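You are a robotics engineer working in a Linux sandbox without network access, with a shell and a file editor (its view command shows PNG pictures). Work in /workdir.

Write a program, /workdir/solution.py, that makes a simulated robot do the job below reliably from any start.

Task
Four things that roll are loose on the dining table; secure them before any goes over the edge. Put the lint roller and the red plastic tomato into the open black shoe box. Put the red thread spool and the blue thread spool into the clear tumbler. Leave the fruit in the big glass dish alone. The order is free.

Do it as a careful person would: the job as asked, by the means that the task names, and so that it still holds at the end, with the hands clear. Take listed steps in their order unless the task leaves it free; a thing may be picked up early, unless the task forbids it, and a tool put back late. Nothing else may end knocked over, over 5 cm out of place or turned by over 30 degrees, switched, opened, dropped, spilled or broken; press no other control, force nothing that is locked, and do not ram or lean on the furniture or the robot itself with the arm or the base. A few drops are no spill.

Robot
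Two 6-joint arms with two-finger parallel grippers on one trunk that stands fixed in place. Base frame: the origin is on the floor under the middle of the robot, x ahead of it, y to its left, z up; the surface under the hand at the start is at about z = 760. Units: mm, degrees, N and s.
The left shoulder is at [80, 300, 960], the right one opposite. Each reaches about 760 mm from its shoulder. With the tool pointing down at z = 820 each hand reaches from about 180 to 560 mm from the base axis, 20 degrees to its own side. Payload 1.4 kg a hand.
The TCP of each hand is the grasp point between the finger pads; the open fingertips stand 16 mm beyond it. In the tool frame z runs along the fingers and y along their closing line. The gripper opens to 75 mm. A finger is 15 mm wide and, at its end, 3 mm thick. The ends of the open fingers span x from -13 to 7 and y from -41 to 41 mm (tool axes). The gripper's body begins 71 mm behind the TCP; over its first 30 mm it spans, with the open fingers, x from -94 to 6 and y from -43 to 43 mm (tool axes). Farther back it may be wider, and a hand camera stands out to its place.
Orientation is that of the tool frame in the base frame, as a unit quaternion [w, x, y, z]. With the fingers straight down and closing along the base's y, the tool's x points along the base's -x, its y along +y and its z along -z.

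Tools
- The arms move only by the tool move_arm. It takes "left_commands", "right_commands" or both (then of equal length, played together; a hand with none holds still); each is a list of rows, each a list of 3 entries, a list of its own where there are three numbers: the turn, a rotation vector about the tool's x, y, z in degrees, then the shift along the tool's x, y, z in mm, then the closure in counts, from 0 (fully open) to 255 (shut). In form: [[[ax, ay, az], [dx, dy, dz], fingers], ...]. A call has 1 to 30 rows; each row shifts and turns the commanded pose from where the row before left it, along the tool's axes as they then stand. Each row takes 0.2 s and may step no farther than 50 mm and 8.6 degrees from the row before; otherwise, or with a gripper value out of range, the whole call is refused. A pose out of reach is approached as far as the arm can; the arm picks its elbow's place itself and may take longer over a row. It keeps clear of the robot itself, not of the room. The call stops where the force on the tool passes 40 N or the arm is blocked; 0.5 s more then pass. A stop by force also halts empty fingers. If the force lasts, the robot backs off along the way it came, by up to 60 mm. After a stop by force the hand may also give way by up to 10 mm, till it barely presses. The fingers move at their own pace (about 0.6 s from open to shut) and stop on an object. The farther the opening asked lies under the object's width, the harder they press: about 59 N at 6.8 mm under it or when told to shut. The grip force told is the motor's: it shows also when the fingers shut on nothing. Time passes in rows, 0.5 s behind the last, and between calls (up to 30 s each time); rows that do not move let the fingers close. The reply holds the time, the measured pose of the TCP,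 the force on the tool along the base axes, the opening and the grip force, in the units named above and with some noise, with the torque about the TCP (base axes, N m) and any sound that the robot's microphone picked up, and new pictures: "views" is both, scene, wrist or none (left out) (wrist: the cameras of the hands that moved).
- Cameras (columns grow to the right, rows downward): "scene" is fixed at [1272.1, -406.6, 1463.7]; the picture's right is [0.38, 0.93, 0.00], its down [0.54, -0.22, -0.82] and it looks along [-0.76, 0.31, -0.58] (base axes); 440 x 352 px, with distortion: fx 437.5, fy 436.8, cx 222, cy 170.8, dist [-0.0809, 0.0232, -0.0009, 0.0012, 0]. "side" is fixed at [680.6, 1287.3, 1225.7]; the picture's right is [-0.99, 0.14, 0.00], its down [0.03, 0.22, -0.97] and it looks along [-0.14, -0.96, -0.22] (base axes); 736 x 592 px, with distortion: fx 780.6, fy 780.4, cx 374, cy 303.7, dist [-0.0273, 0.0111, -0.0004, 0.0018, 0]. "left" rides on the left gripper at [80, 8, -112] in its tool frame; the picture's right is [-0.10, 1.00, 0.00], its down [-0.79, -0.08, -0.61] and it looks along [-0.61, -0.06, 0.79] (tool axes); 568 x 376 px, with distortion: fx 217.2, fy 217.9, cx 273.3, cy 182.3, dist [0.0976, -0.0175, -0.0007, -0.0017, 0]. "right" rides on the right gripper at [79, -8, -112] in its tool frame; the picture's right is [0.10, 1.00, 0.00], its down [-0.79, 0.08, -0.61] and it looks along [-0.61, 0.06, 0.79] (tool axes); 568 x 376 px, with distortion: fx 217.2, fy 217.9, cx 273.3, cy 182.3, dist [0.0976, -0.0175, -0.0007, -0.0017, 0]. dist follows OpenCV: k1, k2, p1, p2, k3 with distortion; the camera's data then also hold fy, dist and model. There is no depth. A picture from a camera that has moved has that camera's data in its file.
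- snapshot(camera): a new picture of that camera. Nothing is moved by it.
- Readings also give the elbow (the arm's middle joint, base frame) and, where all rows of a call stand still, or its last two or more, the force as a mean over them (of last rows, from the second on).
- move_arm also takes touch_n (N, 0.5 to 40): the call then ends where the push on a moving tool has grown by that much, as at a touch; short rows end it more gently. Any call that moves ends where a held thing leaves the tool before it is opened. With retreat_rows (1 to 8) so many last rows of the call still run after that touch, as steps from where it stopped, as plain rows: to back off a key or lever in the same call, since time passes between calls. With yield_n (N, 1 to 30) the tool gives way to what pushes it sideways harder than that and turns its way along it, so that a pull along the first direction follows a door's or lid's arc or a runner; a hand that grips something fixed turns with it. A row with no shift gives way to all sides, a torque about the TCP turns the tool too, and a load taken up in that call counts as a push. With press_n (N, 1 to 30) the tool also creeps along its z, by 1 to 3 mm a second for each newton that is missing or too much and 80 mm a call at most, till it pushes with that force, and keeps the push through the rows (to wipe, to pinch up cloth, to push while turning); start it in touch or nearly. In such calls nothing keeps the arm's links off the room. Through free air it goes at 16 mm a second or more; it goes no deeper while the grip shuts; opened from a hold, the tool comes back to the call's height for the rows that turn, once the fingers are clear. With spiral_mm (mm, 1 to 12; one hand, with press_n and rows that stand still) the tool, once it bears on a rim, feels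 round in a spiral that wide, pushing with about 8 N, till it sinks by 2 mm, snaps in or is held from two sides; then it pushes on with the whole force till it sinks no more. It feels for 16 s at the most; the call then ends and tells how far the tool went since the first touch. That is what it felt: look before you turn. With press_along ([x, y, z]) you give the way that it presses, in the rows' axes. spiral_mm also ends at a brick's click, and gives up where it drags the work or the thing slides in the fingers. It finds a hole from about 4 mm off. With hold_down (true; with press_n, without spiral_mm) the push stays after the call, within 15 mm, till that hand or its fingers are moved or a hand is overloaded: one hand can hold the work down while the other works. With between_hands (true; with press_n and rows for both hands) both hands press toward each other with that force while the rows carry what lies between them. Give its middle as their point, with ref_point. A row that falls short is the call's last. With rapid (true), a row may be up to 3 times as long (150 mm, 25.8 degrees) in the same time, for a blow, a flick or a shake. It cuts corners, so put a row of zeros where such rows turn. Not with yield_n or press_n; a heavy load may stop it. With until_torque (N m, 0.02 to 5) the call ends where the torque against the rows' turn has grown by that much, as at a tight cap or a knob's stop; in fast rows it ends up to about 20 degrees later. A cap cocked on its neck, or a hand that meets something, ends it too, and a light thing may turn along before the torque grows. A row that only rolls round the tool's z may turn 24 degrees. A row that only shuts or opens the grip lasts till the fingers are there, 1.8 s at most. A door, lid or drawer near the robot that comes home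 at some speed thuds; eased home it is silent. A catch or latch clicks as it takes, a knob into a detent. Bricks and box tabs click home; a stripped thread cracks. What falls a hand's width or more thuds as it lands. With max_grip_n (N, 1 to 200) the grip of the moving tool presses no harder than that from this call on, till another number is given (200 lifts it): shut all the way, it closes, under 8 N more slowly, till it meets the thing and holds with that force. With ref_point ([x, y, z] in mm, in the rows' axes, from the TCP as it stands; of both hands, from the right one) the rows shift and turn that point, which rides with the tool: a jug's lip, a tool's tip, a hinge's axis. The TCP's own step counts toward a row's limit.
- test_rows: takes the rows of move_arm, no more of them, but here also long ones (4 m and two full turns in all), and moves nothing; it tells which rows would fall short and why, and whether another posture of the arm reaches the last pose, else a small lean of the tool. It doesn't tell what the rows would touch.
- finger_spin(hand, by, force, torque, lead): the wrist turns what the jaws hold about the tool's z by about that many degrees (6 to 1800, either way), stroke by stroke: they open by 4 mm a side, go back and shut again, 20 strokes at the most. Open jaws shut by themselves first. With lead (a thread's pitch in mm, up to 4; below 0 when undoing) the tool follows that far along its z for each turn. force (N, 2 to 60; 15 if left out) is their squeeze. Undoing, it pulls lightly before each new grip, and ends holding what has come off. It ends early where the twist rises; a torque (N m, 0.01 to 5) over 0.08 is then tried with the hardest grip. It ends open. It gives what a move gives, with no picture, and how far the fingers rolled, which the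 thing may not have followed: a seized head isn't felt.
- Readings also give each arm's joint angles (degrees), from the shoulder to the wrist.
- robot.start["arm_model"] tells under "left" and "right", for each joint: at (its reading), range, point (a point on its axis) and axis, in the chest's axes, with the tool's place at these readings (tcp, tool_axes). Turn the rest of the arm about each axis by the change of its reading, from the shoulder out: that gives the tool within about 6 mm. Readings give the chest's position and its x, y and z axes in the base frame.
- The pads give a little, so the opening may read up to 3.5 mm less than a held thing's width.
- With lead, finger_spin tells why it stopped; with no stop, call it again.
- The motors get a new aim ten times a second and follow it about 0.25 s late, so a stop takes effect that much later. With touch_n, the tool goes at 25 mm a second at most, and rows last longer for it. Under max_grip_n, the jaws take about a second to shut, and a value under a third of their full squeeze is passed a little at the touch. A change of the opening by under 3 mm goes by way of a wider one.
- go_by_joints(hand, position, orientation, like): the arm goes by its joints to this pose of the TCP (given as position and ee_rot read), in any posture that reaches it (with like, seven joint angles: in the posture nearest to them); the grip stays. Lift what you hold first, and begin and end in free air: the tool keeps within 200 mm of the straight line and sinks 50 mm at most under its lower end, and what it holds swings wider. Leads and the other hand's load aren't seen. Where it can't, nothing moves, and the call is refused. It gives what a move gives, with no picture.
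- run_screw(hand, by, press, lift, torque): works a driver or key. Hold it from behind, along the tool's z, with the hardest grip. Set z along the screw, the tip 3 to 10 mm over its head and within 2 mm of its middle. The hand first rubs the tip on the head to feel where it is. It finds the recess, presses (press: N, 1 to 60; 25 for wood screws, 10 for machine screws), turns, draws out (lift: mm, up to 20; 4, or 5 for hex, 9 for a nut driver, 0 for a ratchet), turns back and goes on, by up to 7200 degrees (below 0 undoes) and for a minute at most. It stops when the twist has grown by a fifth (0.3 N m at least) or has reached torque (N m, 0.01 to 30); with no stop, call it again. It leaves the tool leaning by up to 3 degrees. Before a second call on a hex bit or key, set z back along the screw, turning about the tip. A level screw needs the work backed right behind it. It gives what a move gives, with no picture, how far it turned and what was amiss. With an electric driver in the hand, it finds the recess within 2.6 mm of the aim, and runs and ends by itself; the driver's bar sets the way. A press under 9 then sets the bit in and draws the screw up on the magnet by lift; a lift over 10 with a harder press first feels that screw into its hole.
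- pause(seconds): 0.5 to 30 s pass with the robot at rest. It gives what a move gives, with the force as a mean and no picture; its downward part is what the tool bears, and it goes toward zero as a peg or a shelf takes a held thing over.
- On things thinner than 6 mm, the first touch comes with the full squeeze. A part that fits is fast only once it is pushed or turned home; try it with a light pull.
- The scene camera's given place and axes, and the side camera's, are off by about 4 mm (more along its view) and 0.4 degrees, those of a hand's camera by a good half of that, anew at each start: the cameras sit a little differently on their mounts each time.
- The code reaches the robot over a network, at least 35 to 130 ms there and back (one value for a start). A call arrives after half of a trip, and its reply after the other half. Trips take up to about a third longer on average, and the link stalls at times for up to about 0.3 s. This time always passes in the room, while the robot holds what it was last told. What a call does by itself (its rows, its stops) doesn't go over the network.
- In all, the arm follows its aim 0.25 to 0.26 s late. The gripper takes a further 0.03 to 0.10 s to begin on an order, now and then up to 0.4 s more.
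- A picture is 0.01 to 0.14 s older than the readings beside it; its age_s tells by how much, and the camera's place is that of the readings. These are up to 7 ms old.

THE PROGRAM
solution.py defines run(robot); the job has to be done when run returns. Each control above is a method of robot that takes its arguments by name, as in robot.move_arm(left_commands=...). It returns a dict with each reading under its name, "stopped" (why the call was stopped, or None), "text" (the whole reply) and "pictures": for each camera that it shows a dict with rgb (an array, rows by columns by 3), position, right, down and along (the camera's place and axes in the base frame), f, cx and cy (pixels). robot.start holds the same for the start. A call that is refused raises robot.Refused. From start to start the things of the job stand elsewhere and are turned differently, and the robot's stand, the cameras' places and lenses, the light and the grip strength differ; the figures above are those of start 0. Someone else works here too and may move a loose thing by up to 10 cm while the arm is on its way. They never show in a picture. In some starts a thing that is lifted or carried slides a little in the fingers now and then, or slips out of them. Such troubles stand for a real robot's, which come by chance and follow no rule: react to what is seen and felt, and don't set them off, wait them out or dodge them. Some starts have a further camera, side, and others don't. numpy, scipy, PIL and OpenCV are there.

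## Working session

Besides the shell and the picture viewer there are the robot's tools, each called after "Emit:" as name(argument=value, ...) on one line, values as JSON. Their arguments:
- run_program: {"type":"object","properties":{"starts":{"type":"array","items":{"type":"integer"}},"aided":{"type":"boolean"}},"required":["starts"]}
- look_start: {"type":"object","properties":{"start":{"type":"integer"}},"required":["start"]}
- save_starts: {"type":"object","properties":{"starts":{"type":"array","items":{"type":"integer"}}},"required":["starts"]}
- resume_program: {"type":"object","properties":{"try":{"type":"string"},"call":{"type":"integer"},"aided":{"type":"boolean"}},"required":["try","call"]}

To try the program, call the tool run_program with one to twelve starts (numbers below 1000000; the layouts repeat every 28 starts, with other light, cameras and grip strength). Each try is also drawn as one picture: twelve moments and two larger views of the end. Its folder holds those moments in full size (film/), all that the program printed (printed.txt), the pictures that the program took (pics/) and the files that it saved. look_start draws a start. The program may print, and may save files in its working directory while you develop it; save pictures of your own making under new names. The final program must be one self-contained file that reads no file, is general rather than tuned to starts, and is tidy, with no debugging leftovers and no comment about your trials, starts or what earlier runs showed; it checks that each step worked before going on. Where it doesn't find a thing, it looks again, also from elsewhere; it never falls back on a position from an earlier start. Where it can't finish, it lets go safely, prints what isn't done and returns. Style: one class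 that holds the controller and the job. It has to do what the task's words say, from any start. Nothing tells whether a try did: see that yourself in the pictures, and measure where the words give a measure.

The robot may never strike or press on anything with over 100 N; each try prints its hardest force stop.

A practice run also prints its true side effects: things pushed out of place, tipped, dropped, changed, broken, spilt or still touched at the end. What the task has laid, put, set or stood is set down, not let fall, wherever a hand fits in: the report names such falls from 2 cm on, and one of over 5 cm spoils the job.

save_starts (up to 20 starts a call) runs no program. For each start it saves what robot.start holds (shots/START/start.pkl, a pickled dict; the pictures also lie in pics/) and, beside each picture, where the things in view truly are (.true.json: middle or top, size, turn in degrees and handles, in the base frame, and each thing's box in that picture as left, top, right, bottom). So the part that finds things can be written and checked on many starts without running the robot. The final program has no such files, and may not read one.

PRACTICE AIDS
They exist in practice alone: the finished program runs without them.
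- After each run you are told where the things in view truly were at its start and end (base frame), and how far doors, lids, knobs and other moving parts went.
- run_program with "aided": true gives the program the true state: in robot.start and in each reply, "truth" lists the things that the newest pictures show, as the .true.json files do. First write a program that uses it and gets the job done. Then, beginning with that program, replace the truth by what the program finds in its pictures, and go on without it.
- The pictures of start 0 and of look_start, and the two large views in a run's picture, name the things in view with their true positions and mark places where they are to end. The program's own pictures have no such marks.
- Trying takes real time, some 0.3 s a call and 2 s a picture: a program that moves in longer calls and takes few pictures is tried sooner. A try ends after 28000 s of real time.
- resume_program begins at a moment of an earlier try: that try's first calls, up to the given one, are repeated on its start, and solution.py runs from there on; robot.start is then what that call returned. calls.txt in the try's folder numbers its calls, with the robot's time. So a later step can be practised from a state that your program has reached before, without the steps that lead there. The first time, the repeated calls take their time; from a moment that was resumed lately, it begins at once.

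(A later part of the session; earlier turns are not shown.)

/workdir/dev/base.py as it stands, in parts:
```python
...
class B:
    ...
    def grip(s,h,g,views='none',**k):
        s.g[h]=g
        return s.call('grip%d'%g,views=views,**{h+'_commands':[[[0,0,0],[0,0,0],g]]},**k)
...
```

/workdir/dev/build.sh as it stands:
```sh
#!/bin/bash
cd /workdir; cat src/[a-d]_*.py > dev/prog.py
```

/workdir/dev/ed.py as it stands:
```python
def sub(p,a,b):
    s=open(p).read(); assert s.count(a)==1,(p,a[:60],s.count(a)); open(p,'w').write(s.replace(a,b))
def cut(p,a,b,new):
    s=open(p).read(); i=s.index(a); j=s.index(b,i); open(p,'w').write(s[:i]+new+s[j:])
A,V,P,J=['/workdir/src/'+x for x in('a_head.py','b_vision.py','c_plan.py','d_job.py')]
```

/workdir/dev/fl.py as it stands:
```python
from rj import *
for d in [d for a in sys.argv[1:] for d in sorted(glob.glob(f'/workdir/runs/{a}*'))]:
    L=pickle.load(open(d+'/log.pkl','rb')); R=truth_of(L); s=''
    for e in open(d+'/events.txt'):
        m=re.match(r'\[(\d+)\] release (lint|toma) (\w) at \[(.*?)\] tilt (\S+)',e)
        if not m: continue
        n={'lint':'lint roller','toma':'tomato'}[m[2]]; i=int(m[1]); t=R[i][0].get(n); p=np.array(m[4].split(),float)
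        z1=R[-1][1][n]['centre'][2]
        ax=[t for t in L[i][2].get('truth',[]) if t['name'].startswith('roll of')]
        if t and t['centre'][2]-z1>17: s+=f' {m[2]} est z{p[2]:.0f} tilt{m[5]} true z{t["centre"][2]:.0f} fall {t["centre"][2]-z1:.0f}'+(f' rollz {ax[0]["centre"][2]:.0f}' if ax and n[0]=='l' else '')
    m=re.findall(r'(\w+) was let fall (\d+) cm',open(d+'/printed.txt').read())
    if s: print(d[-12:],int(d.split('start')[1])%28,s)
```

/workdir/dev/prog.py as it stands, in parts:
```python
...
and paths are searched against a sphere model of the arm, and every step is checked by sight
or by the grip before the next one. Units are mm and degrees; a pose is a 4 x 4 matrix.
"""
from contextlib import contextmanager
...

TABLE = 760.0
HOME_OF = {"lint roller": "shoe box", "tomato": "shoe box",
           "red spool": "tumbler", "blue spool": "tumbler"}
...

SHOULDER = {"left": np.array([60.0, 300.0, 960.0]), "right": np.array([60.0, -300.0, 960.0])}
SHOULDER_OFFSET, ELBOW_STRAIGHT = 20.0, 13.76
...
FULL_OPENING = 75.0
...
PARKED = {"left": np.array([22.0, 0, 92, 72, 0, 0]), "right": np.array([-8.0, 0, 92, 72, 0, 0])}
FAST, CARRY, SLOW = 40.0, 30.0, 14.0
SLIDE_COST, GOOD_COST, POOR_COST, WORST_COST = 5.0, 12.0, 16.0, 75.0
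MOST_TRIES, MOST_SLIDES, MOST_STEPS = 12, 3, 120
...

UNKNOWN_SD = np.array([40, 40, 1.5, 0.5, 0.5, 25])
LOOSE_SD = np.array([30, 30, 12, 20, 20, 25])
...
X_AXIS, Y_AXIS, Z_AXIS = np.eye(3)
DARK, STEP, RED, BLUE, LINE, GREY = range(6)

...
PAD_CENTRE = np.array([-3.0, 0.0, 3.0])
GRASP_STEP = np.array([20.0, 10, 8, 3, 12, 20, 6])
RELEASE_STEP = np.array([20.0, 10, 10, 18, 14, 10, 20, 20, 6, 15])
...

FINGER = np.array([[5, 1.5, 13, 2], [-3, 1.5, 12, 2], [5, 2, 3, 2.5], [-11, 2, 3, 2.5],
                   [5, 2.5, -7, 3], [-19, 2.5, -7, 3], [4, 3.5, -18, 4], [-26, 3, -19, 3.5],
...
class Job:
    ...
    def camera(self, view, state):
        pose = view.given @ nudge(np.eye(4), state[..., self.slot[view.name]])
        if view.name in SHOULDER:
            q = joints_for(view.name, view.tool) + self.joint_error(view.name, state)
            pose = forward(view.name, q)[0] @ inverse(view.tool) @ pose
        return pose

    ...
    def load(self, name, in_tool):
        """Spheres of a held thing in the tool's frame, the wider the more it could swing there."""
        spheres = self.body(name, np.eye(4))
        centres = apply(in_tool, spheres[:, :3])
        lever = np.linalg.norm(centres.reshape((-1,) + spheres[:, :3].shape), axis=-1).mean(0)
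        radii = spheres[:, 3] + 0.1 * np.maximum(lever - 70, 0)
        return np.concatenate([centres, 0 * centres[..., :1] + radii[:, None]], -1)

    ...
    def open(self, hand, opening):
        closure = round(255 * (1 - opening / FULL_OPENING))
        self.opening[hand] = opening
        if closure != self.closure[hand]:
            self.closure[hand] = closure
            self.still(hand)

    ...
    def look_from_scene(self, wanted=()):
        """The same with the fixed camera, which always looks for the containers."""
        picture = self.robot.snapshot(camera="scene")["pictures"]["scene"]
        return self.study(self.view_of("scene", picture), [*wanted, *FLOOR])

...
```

Emit:
run_program(starts=[126,127,128,129,131,132,133,134,135,136,137,139], aided=true)

```text
start 126: the program ran to its end; ended at 240 s after 131 calls; force stops 0; side effects: none; picture: runs/016_start126/film.png
truly, at the start (base frame, mm): thread spool middle [450.0, -173.0, 781.0], turned 23.0 degrees; tumbler middle [675.0, -178.0, 806.0], turned -90.0 degrees; thread spool middle [540.0, -381.0, 781.0], turned 113.0 degrees; plastic tomato middle [439.0, 449.0, 796.0], turned -132.0 degrees; shoe box middle [718.0, 118.0, 818.0], turned -53.0 degrees; lint roller middle [432.0, 16.0, 785.0], turned -47.0 degrees; roll of the lint roller middle [467.0, -21.0, 785.0], turned to 0.0 degrees (shut 0.0, open 360.0); remote control middle [510.0, -690.0, 769.0], turned -10.0 degrees
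truly, at the end (base frame, mm): thread spool middle [678.0, -167.0, 786.0], turned 81.0 degrees; tumbler middle [675.0, -178.0, 806.0], turned -90.0 degrees; thread spool middle [677.0, -188.0, 812.0], turned 131.0 degrees; plastic tomato middle [675.0, 138.0, 800.0], turned 175.0 degrees; shoe box middle [718.0, 118.0, 818.0], turned -53.0 degrees; lint roller middle [761.0, 150.0, 789.0], turned -56.0 degrees
truly, parts that move: roll of the lint roller turns from 0 (shut) to 360 (open) degrees: 0 at the start, -9 to 0 on the way, -9 at the end
Done: all four things were seen in their containers.

start 127: the program ran to its end; ended at 265 s after 126 calls; force stops 0; side effects: none; picture: runs/016_start127/film.png
truly, at the start (base frame, mm): thread spool middle [549.0, -197.0, 781.0], turned 136.0 degrees; tumbler middle [477.0, -281.0, 806.0], turned -71.0 degrees; thread spool middle [460.0, -414.0, 781.0], turned 105.0 degrees; plastic tomato middle [417.0, 212.0, 796.0], turned 41.0 degrees; shoe box middle [729.0, -1.0, 818.0], turned 171.0 degrees; lint roller middle [459.0, 19.0, 785.0], turned 111.0 degrees; roll of the lint roller middle [441.0, 67.0, 785.0], turned to 0.0 degrees (shut 0.0, open 360.0)
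truly, at the end (base frame, mm): thread spool middle [473.0, -292.0, 786.0], turned 69.0 degrees; tumbler middle [477.0, -281.0, 806.0], turned -71.0 degrees; thread spool middle [484.0, -271.0, 806.0], turned 83.0 degrees; plastic tomato middle [638.0, 49.0, 786.0], turned -69.0 degrees; shoe box middle [725.0, 8.0, 818.0], turned 170.0 degrees; lint roller middle [697.0, -12.0, 789.0], turned -174.0 degrees
truly, parts that move: roll of the lint roller turns from 0 (shut) to 360 (open) degrees: 0 at the start, -8.2 to 0.3 on the way, -8.2 at the end
Done: all four things were seen in their containers.

start 128: the program ran to its end; ended at 221 s after 116 calls; force stops 0; side effects: none; picture: runs/016_start128/film.png
truly, at the start (base frame, mm): thread spool middle [434.0, -192.0, 781.0], turned -36.0 degrees; tumbler middle [685.0, -99.0, 806.0], turned -22.0 degrees; thread spool middle [593.0, -131.0, 781.0], turned -23.0 degrees; plastic tomato middle [465.0, 489.0, 796.0], turned -105.0 degrees; shoe box middle [755.0, 97.0, 818.0], turned -167.0 degrees; lint roller middle [439.0, 21.0, 785.0], turned -133.0 degrees; roll of the lint roller middle [404.0, -16.0, 785.0], turned to 0.0 degrees (shut 0.0, open 360.0); remote control middle [510.0, -640.0, 769.0], turned -10.0 degrees
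truly, at the end (base frame, mm): thread spool middle [685.0, -92.0, 786.0], turned -80.0 degrees; tumbler middle [685.0, -99.0, 806.0], turned -22.0 degrees; thread spool middle [692.0, -114.0, 793.0], turned -102.0 degrees; plastic tomato middle [697.0, 128.0, 786.0], turned -100.0 degrees; shoe box middle [752.0, 105.0, 818.0], turned -167.0 degrees; lint roller middle [751.0, 42.0, 789.0], turned -164.0 degrees; remote control middle [510.0, -640.0, 769.0], turned -10.0 degrees
truly, parts that move: roll of the lint roller turns from 0 (shut) to 360 (open) degrees: 0 at the start, -10.8 to 0 on the way, -10.8 at the end
Done: all four things were seen in their containers.

start 129: the program ran to its end; ended at 378 s after 176 calls; force stops 0; side effects: none; picture: runs/016_start129/film.png
truly, at the start (base frame, mm): thread spool middle [554.0, -248.0, 781.0], turned -141.0 degrees; tumbler middle [522.0, -375.0, 806.0], turned 176.0 degrees; thread spool middle [502.0, -203.0, 781.0], turned 101.0 degrees; plastic tomato middle [596.0, 249.0, 796.0], turned -54.0 degrees; shoe box middle [712.0, -31.0, 818.0], turned -110.0 degrees; lint roller middle [460.0, -16.0, 785.0], turned 90.0 degrees; roll of the lint roller middle [460.0, 35.0, 785.0], turned to 0.0 degrees (shut 0.0, open 360.0)
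truly, at the end (base frame, mm): thread spool middle [525.0, -393.0, 793.0], turned -173.0 degrees; tumbler middle [522.0, -375.0, 806.0], turned 176.0 degrees; thread spool middle [516.0, -366.0, 795.0], turned -45.0 degrees; plastic tomato middle [708.0, 54.0, 800.0], turned -54.0 degrees; shoe box middle [706.0, -25.0, 818.0], turned -110.0 degrees; lint roller middle [744.0, -61.0, 789.0], turned 63.0 degrees
truly, parts that move: roll of the lint roller turns from 0 (shut) to 360 (open) degrees: 0 at the start, -34.5 to 146.8 on the way, 146.7 at the end
slid [-70.    2.6   0. ]
slid [65.7 -0.1 -0. ]
Done: all four things were seen in their containers.

start 131: the program ran to its end; ended at 282 s after 127 calls; force stops 0; side effects: none; picture: runs/016_start131/film.png
truly, at the start (base frame, mm): thread spool middle [518.0, -77.0, 781.0], turned -179.0 degrees; tumbler middle [757.0, -290.0, 806.0], turned 136.0 degrees; thread spool middle [596.0, -244.0, 781.0], turned 121.0 degrees; plastic tomato middle [489.0, 355.0, 796.0], turned 41.0 degrees; shoe box middle [760.0, 75.0, 818.0], turned -179.0 degrees; lint roller middle [486.0, 57.0, 785.0], turned 52.0 degrees; roll of the lint roller middle [518.0, 97.0, 785.0], turned to 0.0 degrees (shut 0.0, open 360.0); remote control middle [560.0, -690.0, 769.0], turned -10.0 degrees
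truly, at the end (base frame, mm): thread spool middle [759.0, -301.0, 786.0], turned -90.0 degrees; tumbler middle [757.0, -290.0, 806.0], turned 136.0 degrees; thread spool middle [765.0, -286.0, 796.0], turned -165.0 degrees; plastic tomato middle [727.0, 120.0, 795.0], turned -106.0 degrees; shoe box middle [758.0, 86.0, 818.0], turned -180.0 degrees; lint roller middle [728.0, 52.0, 789.0], turned -160.0 degrees
truly, parts that move: roll of the lint roller turns from 0 (shut) to 360 (open) degrees: 0 at the start, -9.4 to 0.4 on the way, -9.4 at the end
Done: all four things were seen in their containers.

start 132: the program ran to its end; ended at 277 s after 142 calls; force stops 0; side effects: none; picture: runs/016_start132/film.png
truly, at the start (base frame, mm): thread spool middle [480.0, -242.0, 781.0], turned -113.0 degrees; tumbler middle [665.0, -225.0, 806.0], turned -32.0 degrees; thread spool middle [657.0, -345.0, 781.0], turned 171.0 degrees; plastic tomato middle [532.0, 343.0, 796.0], turned -89.0 degrees; shoe box middle [742.0, 64.0, 818.0], turned 175.0 degrees; lint roller middle [497.0, -35.0, 785.0], turned -67.0 degrees; roll of the lint roller middle [517.0, -82.0, 785.0], turned to 0.0 degrees (shut 0.0, open 360.0)
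truly, at the end (base frame, mm): thread spool middle [659.0, -234.0, 786.0], turned -119.0 degrees; tumbler middle [665.0, -225.0, 806.0], turned -32.0 degrees; thread spool middle [662.0, -207.0, 793.0], turned 137.0 degrees; plastic tomato middle [656.0, 76.0, 800.0], turned -57.0 degrees; shoe box middle [739.0, 69.0, 818.0], turned 174.0 degrees; lint roller middle [738.0, 35.0, 789.0], turned 22.0 degrees
truly, parts that move: roll of the lint roller turns from 0 (shut) to 360 (open) degrees: 0 at the start, -0.5 to 28.7 on the way, 28.7 at the end
Done: all four things were seen in their containers.

start 133: the program ran to its end; ended at 256 s after 122 calls; force stops 0; side effects: none; picture: runs/016_start133/film.png
truly, at the start (base frame, mm): thread spool middle [430.0, -223.0, 781.0], turned 8.0 degrees; tumbler middle [620.0, -242.0, 806.0], turned 136.0 degrees; thread spool middle [472.0, -303.0, 781.0], turned -76.0 degrees; plastic tomato middle [379.0, 284.0, 796.0], turned 37.0 degrees; shoe box middle [633.0, 35.0, 818.0], turned -118.0 degrees; lint roller middle [420.0, 42.0, 785.0], turned -82.0 degrees; roll of the lint roller middle [427.0, -9.0, 785.0], turned to 0.0 degrees (shut 0.0, open 360.0); remote control middle [460.0, -690.0, 769.0], turned -10.0 degrees
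truly, at the end (base frame, mm): thread spool middle [630.0, -246.0, 786.0], turned 143.0 degrees; tumbler middle [620.0, -242.0, 806.0], turned 136.0 degrees; thread spool middle [624.0, -232.0, 797.0], turned -31.0 degrees; plastic tomato middle [700.0, 77.0, 786.0], turned -25.0 degrees; shoe box middle [633.0, 35.0, 818.0], turned -118.0 degrees; lint roller middle [642.0, 28.0, 789.0], turned -97.0 degrees
truly, parts that move: roll of the lint roller turns from 0 (shut) to 360 (open) degrees: 0 at the start, -0.9 to 0 on the way, -0.9 at the end
Done: all four things were seen in their containers.

start 134: the program ran to its end; ended at 247 s after 126 calls; force stops 0; side effects: none; picture: runs/016_start134/film.png
truly, at the start (base frame, mm): thread spool middle [494.0, -214.0, 781.0], turned -148.0 degrees; tumbler middle [556.0, -330.0, 806.0], turned -110.0 degrees; thread spool middle [558.0, -234.0, 781.0], turned 85.0 degrees; plastic tomato middle [532.0, 338.0, 796.0], turned 66.0 degrees; shoe box middle [721.0, 56.0, 818.0], turned 10.0 degrees; lint roller middle [470.0, 56.0, 785.0], turned -103.0 degrees; roll of the lint roller middle [459.0, 6.0, 785.0], turned to 0.0 degrees (shut 0.0, open 360.0)
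truly, at the end (base frame, mm): thread spool middle [566.0, -331.0, 786.0], turned 10.0 degrees; tumbler middle [556.0, -330.0, 806.0], turned -109.0 degrees; thread spool middle [553.0, -340.0, 796.0], turned 24.0 degrees; plastic tomato middle [653.0, 96.0, 786.0], turned -107.0 degrees; shoe box middle [720.0, 59.0, 818.0], turned 10.0 degrees; lint roller middle [746.0, 37.0, 789.0], turned -149.0 degrees
truly, parts that move: roll of the lint roller turns from 0 (shut) to 360 (open) degrees: 0 at the start, -2.2 to 0.5 on the way, -1.6 at the end
Done: all four things were seen in their containers.

start 135: the program ran to its end; ended at 250 s after 129 calls; force stops 0; side effects: none; picture: runs/016_start135/film.png
truly, at the start (base frame, mm): thread spool middle [503.0, -78.0, 781.0], turned -56.0 degrees; tumbler middle [664.0, -118.0, 806.0], turned -117.0 degrees; thread spool middle [515.0, -137.0, 781.0], turned 83.0 degrees; plastic tomato middle [555.0, 421.0, 796.0], turned -164.0 degrees; shoe box middle [730.0, 149.0, 818.0], turned -14.0 degrees; lint roller middle [507.0, 175.0, 785.0], turned -88.0 degrees; roll of the lint roller middle [509.0, 124.0, 785.0], turned to 0.0 degrees (shut 0.0, open 360.0); remote control middle [560.0, -640.0, 769.0], turned -10.0 degrees
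truly, at the end (base frame, mm): thread spool middle [674.0, -122.0, 786.0], turned 151.0 degrees; tumbler middle [664.0, -118.0, 806.0], turned -117.0 degrees; thread spool middle [655.0, -118.0, 797.0], turned 152.0 degrees; plastic tomato middle [666.0, 169.0, 800.0], turned 134.0 degrees; shoe box middle [730.0, 149.0, 818.0], turned -14.0 degrees; lint roller middle [775.0, 168.0, 789.0], turned -46.0 degrees
truly, parts that move: roll of the lint roller turns from 0 (shut) to 360 (open) degrees: 0 at the start, 0 to 58.7 on the way, 41.5 at the end
Done: all four things were seen in their containers.

start 136: the program ran to its end; ended at 260 s after 132 calls; force stops 0; side effects: none; picture: runs/016_start136/film.png
truly, at the start (base frame, mm): thread spool middle [475.0, -159.0, 781.0], turned -82.0 degrees; tumbler middle [655.0, -242.0, 806.0], turned -35.0 degrees; thread spool middle [567.0, -277.0, 781.0], turned 112.0 degrees; plastic tomato middle [547.0, 349.0, 796.0], turned -49.0 degrees; shoe box middle [665.0, 56.0, 818.0], turned -39.0 degrees; lint roller middle [430.0, 80.0, 785.0], turned -90.0 degrees; roll of the lint roller middle [430.0, 29.0, 785.0], turned to 0.0 degrees (shut 0.0, open 360.0); remote control middle [510.0, -690.0, 769.0], turned -10.0 degrees
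truly, at the end (base frame, mm): thread spool middle [648.0, -249.0, 786.0], turned -134.0 degrees; tumbler middle [655.0, -242.0, 806.0], turned -35.0 degrees; thread spool middle [663.0, -244.0, 796.0], turned 143.0 degrees; plastic tomato middle [581.0, 95.0, 800.0], turned -73.0 degrees; shoe box middle [669.0, 63.0, 818.0], turned -42.0 degrees; lint roller middle [689.0, 42.0, 789.0], turned 101.0 degrees
truly, parts that move: roll of the lint roller turns from 0 (shut) to 360 (open) degrees: 0 at the start, -3.2 to 5.3 on the way, 4.5 at the end
Done: all four things were seen in their containers.

start 137: the program ran to its end; ended at 244 s after 132 calls; force stops 0; side effects: none; picture: runs/016_start137/film.png
truly, at the start (base frame, mm): thread spool middle [518.0, -225.0, 781.0], turned 87.0 degrees; tumbler middle [498.0, -355.0, 806.0], turned -171.0 degrees; thread spool middle [472.0, -152.0, 781.0], turned 154.0 degrees; plastic tomato middle [541.0, 300.0, 796.0], turned -133.0 degrees; shoe box middle [690.0, -23.0, 818.0], turned -28.0 degrees; lint roller middle [430.0, 30.0, 785.0], turned -90.0 degrees; roll of the lint roller middle [430.0, -21.0, 785.0], turned to 0.0 degrees (shut 0.0, open 360.0)
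truly, at the end (base frame, mm): thread spool middle [509.0, -350.0, 786.0], turned 26.0 degrees; tumbler middle [498.0, -355.0, 806.0], turned -171.0 degrees; thread spool middle [495.0, -355.0, 796.0], turned 131.0 degrees; plastic tomato middle [629.0, -10.0, 800.0], turned 127.0 degrees; shoe box middle [688.0, -30.0, 818.0], turned -27.0 degrees; lint roller middle [693.0, 24.0, 789.0], turned 152.0 degrees
truly, parts that move: roll of the lint roller turns from 0 (shut) to 360 (open) degrees: 0 at the start, -5.6 to 0.6 on the way, 0.6 at the end
Done: all four things were seen in their containers.

start 139: the program ran to its end; ended at 236 s after 119 calls; force stops 0; side effects: none; picture: runs/016_start139/film.png
truly, at the start (base frame, mm): thread spool middle [437.0, -221.0, 781.0], turned 32.0 degrees; tumbler middle [657.0, -194.0, 806.0], turned 107.0 degrees; thread spool middle [541.0, -273.0, 781.0], turned 159.0 degrees; plastic tomato middle [421.0, 342.0, 796.0], turned -6.0 degrees; shoe box middle [703.0, 144.0, 818.0], turned -55.0 degrees; lint roller middle [433.0, 100.0, 785.0], turned 87.0 degrees; roll of the lint roller middle [435.0, 151.0, 785.0], turned to 0.0 degrees (shut 0.0, open 360.0); remote control middle [510.0, -640.0, 769.0], turned -10.0 degrees
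truly, at the end (base frame, mm): thread spool middle [646.0, -192.0, 786.0], turned 175.0 degrees; tumbler middle [657.0, -194.0, 806.0], turned 107.0 degrees; thread spool middle [661.0, -191.0, 795.0], turned -166.0 degrees; plastic tomato middle [630.0, 153.0, 801.0], turned 0.0 degrees; shoe box middle [701.0, 143.0, 818.0], turned -54.0 degrees; lint roller middle [720.0, 133.0, 789.0], turned 104.0 degrees; remote control middle [510.0, -640.0, 769.0], turned -10.0 degrees
truly, parts that move: roll of the lint roller turns from 0 (shut) to 360 (open) degrees: 0 at the start, -0.2 to 0.1 on the way, -0.2 at the end
Done: all four things were seen in their containers.
```

```bash
cd /workdir/dev; export OMP_NUM_THREADS=1; python3 an.py 016_start129 | cut -c1-130 | tail -34; echo; grep -h "viewpoint right\|viewpoint left" ../runs/016_start129/events.txt | cut -c1-60 | awk 'NR%2==0' | tail -22; python3 fl.py 016
```

```text
== 016_start129
[30] pick red spool err [ 0.5 -0.1  0.3  0.8  0.1 -1.1] 4.7s
[40] release red  r at [ 518.2 -368.   851.1] tilt 46
[41]  red spool moved [40..41] [  0. -17. -58.] to [ 522. -387.  793.] yaw -159.0
[63] pick blue spool err [ 0.5 -0.2  0.4 -0.   0.4 -1.5] 7.5s
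[73] release blue r at [ 520.6 -364.2  852.6] tilt 58
[74]  red spool moved [73..74] [ 3. -6.  0.] to [ 525. -393.  793.] yaw -173.0
[74]  blue spool moved [73..74] [ -7.   0. -56.] to [ 516. -366.  795.] yaw -45.0
[94] pick lint roller err [ 0.5  0.1  0.2  0.   0.1 -1.6] 4.5s
[107] release lint r at [711.8 -55.8 801.6] tilt 15
[108]  lint roller moved [107..108] [ 33. -13. -12.] to [750. -67. 789.] yaw 63.0
[108]  !! lint roller est [711.8 -55.8 787. ] true [750. -67. 789.]
[122]  shoe box moved [121..122] [-66.   0.   0.] to [646. -31. 818.] yaw -111.0
[122]  lint roller moved [121..122] [-67.  -1.   0.] to [683. -68. 789.] yaw 62.0
[141]  tomato moved [140..141] [-1. -3.  1.] to [595. 245. 797.] yaw -55.0
[144] pick tomato err [-0.4  0.1 -0.1  1.7  3.6 -0.7] 4.6s
[154] release toma l at [661.8  55.4 801. ] tilt 64
[155]  tomato moved [154..155] [13.  1. -3.] to [649.  48. 800.] yaw -55.0
[166]  tomato moved [165..166] [59.  6.  1.] to [708.  54. 801.] yaw -54.0
[166]  shoe box moved [165..166] [61.  5.  0.] to [707. -25. 818.] yaw -110.0
[166]  lint roller moved [165..166] [61.  6.  0.] to [745. -61. 789.] yaw 63.0

[1] viewpoint right [480.   0. 785.] [20. 20. 76. 65. 15. 37
[3] viewpoint right [714.  -31.6 876.4] [ 13.  39.  57.  45.
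[6] viewpoint right [ 521.5 -374.6  829.9] [ -4.  27.  66.  
[9] viewpoint right [617.6 257.5 789.9] [ 36.  58.  42.  28.
[11] viewpoint right [615.8 259.5 789. ] [ 26.  40.  82.  27
[45] viewpoint right [ 518.7 -383.4  795.6] [-28.  30.  67. 
[47] viewpoint right [614.1 260.3 788.5] [ 36.  60.  42.  27
[77] viewpoint right [614.1 261.1 788.3] [ 35.  62.  42.  25
[112] viewpoint right [745.8 -60.5 787.5] [  24.   54.   44.
[126] viewpoint right [642.6 -25.6 875.7] [ 24.  30.  65.  4
[170] viewpoint right [704.7 -21.4 875.9] [ 21.  43.  44.  5
[173] viewpoint right [725.1  61.3 790.4] [ 22.  62.  42.  2
016_start127 15  lint est z809 tilt-2 true z808 fall 19 rollz 806
016_start131 19  lint est z815 tilt-2 true z814 fall 25 rollz 812
016_start132 20  lint est z811 tilt20 true z813 fall 24 rollz 830
```

View /workdir/runs/016_start129/film.png

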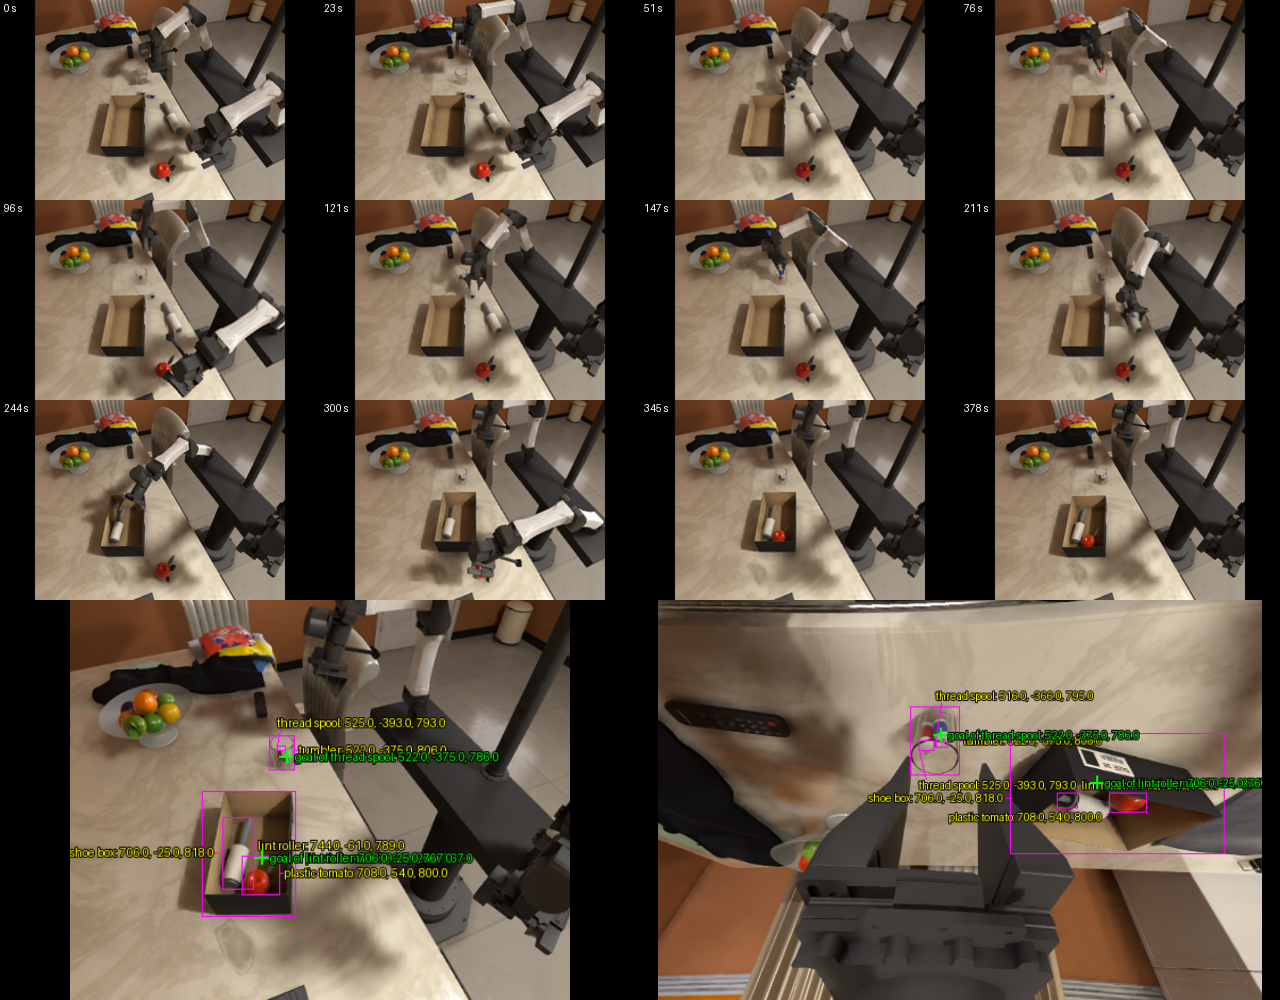

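```bash
cd /workdir/dev; cp -r ../src /tmp/src_v10; python3 - <<'E'
from ed import *
sub(A,'''or by the grip before the next one. Units are mm and degrees; a pose is a 4 x 4 matrix.
''','''or by the grip before the next one. A box that stands too far, or too close to a thing, is slid
by its wall and put back afterwards. Units are mm and degrees; a pose is a 4 x 4 matrix.
''')
sub(A,'''TABLE = 760.0
''','''# The things: the box is given by its half length, half width and height.
TABLE = 760.0
''')
sub(A,'''SHOULDER = {"left"''','''# The arms: links, joint limits, and how far each joint trails by friction and gives under load.
SHOULDER = {"left"''')
sub(A,'''FAST, CARRY, SLOW = 40.0, 30.0, 14.0
''','''
# Paces in mm a row, marks for plans, limits on repeats, and lengths for sliding the box.
FAST, CARRY, SLOW = 40.0, 30.0, 14.0
''')
sub(A,'''UNKNOWN_SD = np.array''','''# The same for a thing that is newly found, has been let go, was nudged, or slides in the grip.
UNKNOWN_SD = np.array''')
sub(A,'''DARK, STEP, RED, BLUE, LINE, GREY = range(6)''','''# The kinds of edge that an outline can have in a picture.
DARK, STEP, RED, BLUE, LINE, GREY = range(6)''')
sub(A,'''FINGER = np.array([[5, 1.5''','''# Spheres in the tool's frame that cover one shut finger, and the gripper with its camera.
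FINGER = np.array([[5, 1.5''')
sub(A,'''GRASP_STEP = np.array''','''
# The sizes of the planner's random steps, one for each number of a grasp and of a release.
GRASP_STEP = np.array''')
sub(J,'''        """The same with the fixed camera, which always looks for the containers."""
''','''        """Measure all that the fixed camera shows; the containers are always looked for."""
''')
E
./build.sh; cp prog.py ../solution.py; cd ..; awk 'length>100' solution.py; wc -l solution.py; grep -n -i "truth\|open(\|pickle\|start[0-9]\|trial\|debug\|print(" solution.py; python3 -c "import solution; print('imports')"; sed -n 1,62p solution.py; sed -n '/def observe(self/,/def is_sure/p' solution.py
```

```text
1828 solution.py
1435:    def open(self, hand, opening):
1592:        self.open(hand, GRIPS[name].before)
1683:        self.open(held.hand, GRIPS[held.name].after)
1701:        self.open(hand, WALL_OPENING)
1720:        self.open(hand, WALL_OPENING)
1740:                self.open(hand, min(FULL_OPENING, self.reading[hand + "_gripper_width"] + 20))
1798:            print(f"Hitch: {hitch}")
1804:                print(f"Hitch while recovering: {hitch}")
1820:            print(f"Not done: the {name} is not known to be in the {HOME_OF[name]}.")
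1822:            print("Not done: the shoe box is not back at its place.")
1824:            print("Done: all four things were seen in their containers.")
imports
"""Put the lint roller and the tomato into the shoe box and both spools into the tumbler.

Things are found by fitting their outlines to the pictures. One Kalman filter holds their
places together with the errors of the cameras and of the arms' joint readings. Grasps, places
and paths are searched against a sphere model of the arm, and every step is checked by sight
or by the grip before the next one. A box that stands too far, or too close to a thing, is slid
by its wall and put back afterwards. Units are mm and degrees; a pose is a 4 x 4 matrix.
"""
from contextlib import contextmanager
from functools import partial
from types import SimpleNamespace

import cv2
import numpy as np
from scipy.spatial.transform import Rotation

# The things: the box is given by its half length, half width and height.
TABLE = 760.0
HOME_OF = {"lint roller": "shoe box", "tomato": "shoe box",
           "red spool": "tumbler", "blue spool": "tumbler"}
THINGS = ("shoe box", "tumbler", *HOME_OF)
WORK_AREA = np.array([[300.0, -540.0], [900.0, 580.0]])
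BOX = np.array([155.5, 95.5, 116.0])
TUMBLER_RADIUS, TUMBLER_HEIGHT = 38.2, 91.5
TOMATO_RADIUS, TOMATO_MIDDLE = 34.8, np.array([-9.0, -21, 6])
FLOOR = {"shoe box": 2.0, "tumbler": 11.5}

# The arms: links, joint limits, and how far each joint trails by friction and gives under load.
SHOULDER = {"left": np.array([60.0, 300.0, 960.0]), "right": np.array([60.0, -300.0, 960.0])}
SHOULDER_OFFSET, ELBOW_STRAIGHT = 20.0, 13.76
LINKS = np.array([264.0, 252.3, 73.8])
WRIST_TO_TCP = np.array([43.6, 0.0, 166.6])
JOINT_RANGE = np.array([[-100, -60, 36, -84, -80, -112], [100, 105, 160, 84, 80, 112]], float)
JOINT_LAG = np.array([0.23, 0.8, 0.45, 0.33, 0.3, 0.26])
JOINT_GIVE = np.array([0.0, 0.05, 0.065, 0.27, 0.27, 0.27])
STRAIGHTEST_ELBOW = 31.0
FULL_OPENING = 75.0
OTHER = {"left": "right", "right": "left"}
PARKED = {"left": np.array([22.0, 0, 92, 72, 0, 0]), "right": np.array([-8.0, 0, 92, 72, 0, 0])}

# Paces in mm a row, marks for plans, limits on repeats, and lengths for sliding the box.
FAST, CARRY, SLOW = 40.0, 30.0, 14.0
SLIDE_COST, GOOD_COST, POOR_COST, WORST_COST = 5.0, 12.0, 16.0, 75.0
MOST_TRIES, MOST_SLIDES, MOST_STEPS = 12, 3, 120
EASY_REACH, FARTHEST_SLIDE, FINGER_ROOM, WALL_OPENING = 490.0, 70.0, 34.0, 44.0

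# Standard deviations: joint offsets that last, those that come and go, and camera mounts.
OFFSET_SD = np.array([0.8, 0.8, 1.0, 2.0, 2.0, 3.0])
PLAY_SD = np.array([0.15, 0.25, 0.3, 0.4, 0.4, 0.4])
MOUNT_SD = {"scene": [4, 4, 7, 0.4, 0.4, 0.4], "left": [1.5, 1.5, 2, 0.3, 0.3, 0.3],
            "right": [1.5, 1.5, 2, 0.3, 0.3, 0.3]}

# The same for a thing that is newly found, has been let go, was nudged, or slides in the grip.
UNKNOWN_SD = np.array([40, 40, 1.5, 0.5, 0.5, 25])
LOOSE_SD = np.array([30, 30, 12, 20, 20, 25])
NUDGED_SD = np.array([3, 3, 0.3, 0.1, 0.1, 1])
SLIDE_SD = np.array([4, 1, 4, 1.5, 6, 1.5])

X_AXIS, Y_AXIS, Z_AXIS = np.eye(3)
# The kinds of edge that an outline can have in a picture.
DARK, STEP, RED, BLUE, LINE, GREY = range(6)

    def observe(self, view, name, wanted):
        """Measure a thing in a view, and search for it if it is in doubt. Gives the fit."""
        fit = None
        if name in self.place and (name != "tumbler" or self.is_steep(view, self.middle(name))):
            prior = self.expect(view, name, self.place[name])
            fit = self.track(view, name, prior)
        close = name in self.place and np.linalg.norm(self.middle(name) - origin(view.pose)) < 160
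        plain = fit and self.is_plain(view, name, fit)
        missing = plain and fit.quality < MISSING and not self.is_home(name)
        reversible = plain and name == "lint roller"
        doubtful = wanted or missing or reversible or not self.is_sure(name)
        if doubtful and not close and self.merit(fit) < SURE:
            found, start = self.search(view, name)
            if self.merit(found) > max(FOUND, self.merit(fit) + 0.08):
                fit = fit and self.fit(view, name, prior, found.pose)
                if not self.agrees(name, fit, found):
                    self.put(name, start, self.freedom(name, start))
                    prior, fit = self.expect(view, name, start), found
        if self.merit(fit) > SURE and fit.surprise > 12 and not close:
            self.loosen(name, np.minimum(np.abs(fit.change) / 2, self.freedom(name, fit.pose)))
            prior = self.expect(view, name, self.place[name])
            fit = self.fit(view, name, prior, fit.pose)
        vague = fit and np.trace(prior.covariance[:3, :3]) > 16 ** 2 and not self.is_home(name)
        faint = fit and name == "lint roller" and fit.quality < FOUND + 0.02
        if self.merit(fit) < (FOUND if vague else FAIR) or fit.surprise > 25 or faint:
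            if missing:
                self.sightings[name] = []
            return None
        self.fuse(prior, fit)
        view.pose = self.camera(view, self.state)
        self.sightings[name].append(SimpleNamespace(eye=origin(view.pose),
                                                    plain=self.is_plain(view, name, fit)))
        if name == "tomato" and (view.name in SHOULDER or self.leaves_seen < LEAVES_SEEN):
            leafy = self.turned_to_leaves(view, fit.pose)
            self.place[name] = shift(origin(self.place[name] - leafy)) @ leafy
        return fit

    @staticmethod
    def agrees(name, fit, found):
        """Whether a fit that keeps to the former estimate explains what a search has found."""
        if not fit or fit.surprise > 16:
            return False
        same_spot = name in FLOOR and np.linalg.norm(origin(fit.pose - found.pose)) < 8
        return same_spot or fit.quality > found.quality - 0.1

    def is_plain(self, view, name, fit):
        """Whether a hand's camera has most of the thing in view, from near."""
        middle, least = self.middle(name), 0.4 if name == "shoe box" else 0.7
        return (view.name in SHOULDER and fit.share > least and self.is_steep(view, middle)
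                and np.linalg.norm(middle - origin(view.pose)) < 480)

    def is_sure(self, name):
```

```bash
cd /workdir; sed -i 's/self\.open(/self.set_opening(/; s/def open(self/def set_opening(self/' src/d_job.py; awk 'length>100 {print FILENAME":"FNR": "$0}' src/*.py; python3 - <<'E'
import sys; sys.path.insert(0,'/workdir/dev')
from ed import *
s=open(J).read()
a='''                self.set_opening(hand, min(FULL_OPENING, self.reading[hand + "_gripper_width"] + 20))
'''
if a in s:
    sub(J,a,'''                width = self.reading[hand + "_gripper_width"]
                self.set_opening(hand, min(FULL_OPENING, width + 20))
''')
print([(n,n%28) for n in (2004,31577,48211,5659,77010,903,120445,6412,250118,9338,41263,813)])
E
dev/build.sh; cp dev/prog.py solution.py; awk 'length>100' solution.py; grep -n "open(" solution.py; python3 -c "import solution; print('imports')"; md5sum solution.py
```

```text
src/d_job.py:326:                 self.set_opening(hand, min(FULL_OPENING, self.reading[hand + "_gripper_width"] + 20))
[(2004, 16), (31577, 21), (48211, 23), (5659, 3), (77010, 10), (903, 7), (120445, 17), (6412, 0), (250118, 22), (9338, 14), (41263, 19), (813, 1)]
imports
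87e807d8d314aab7b1a615295a9f2621  solution.py
```

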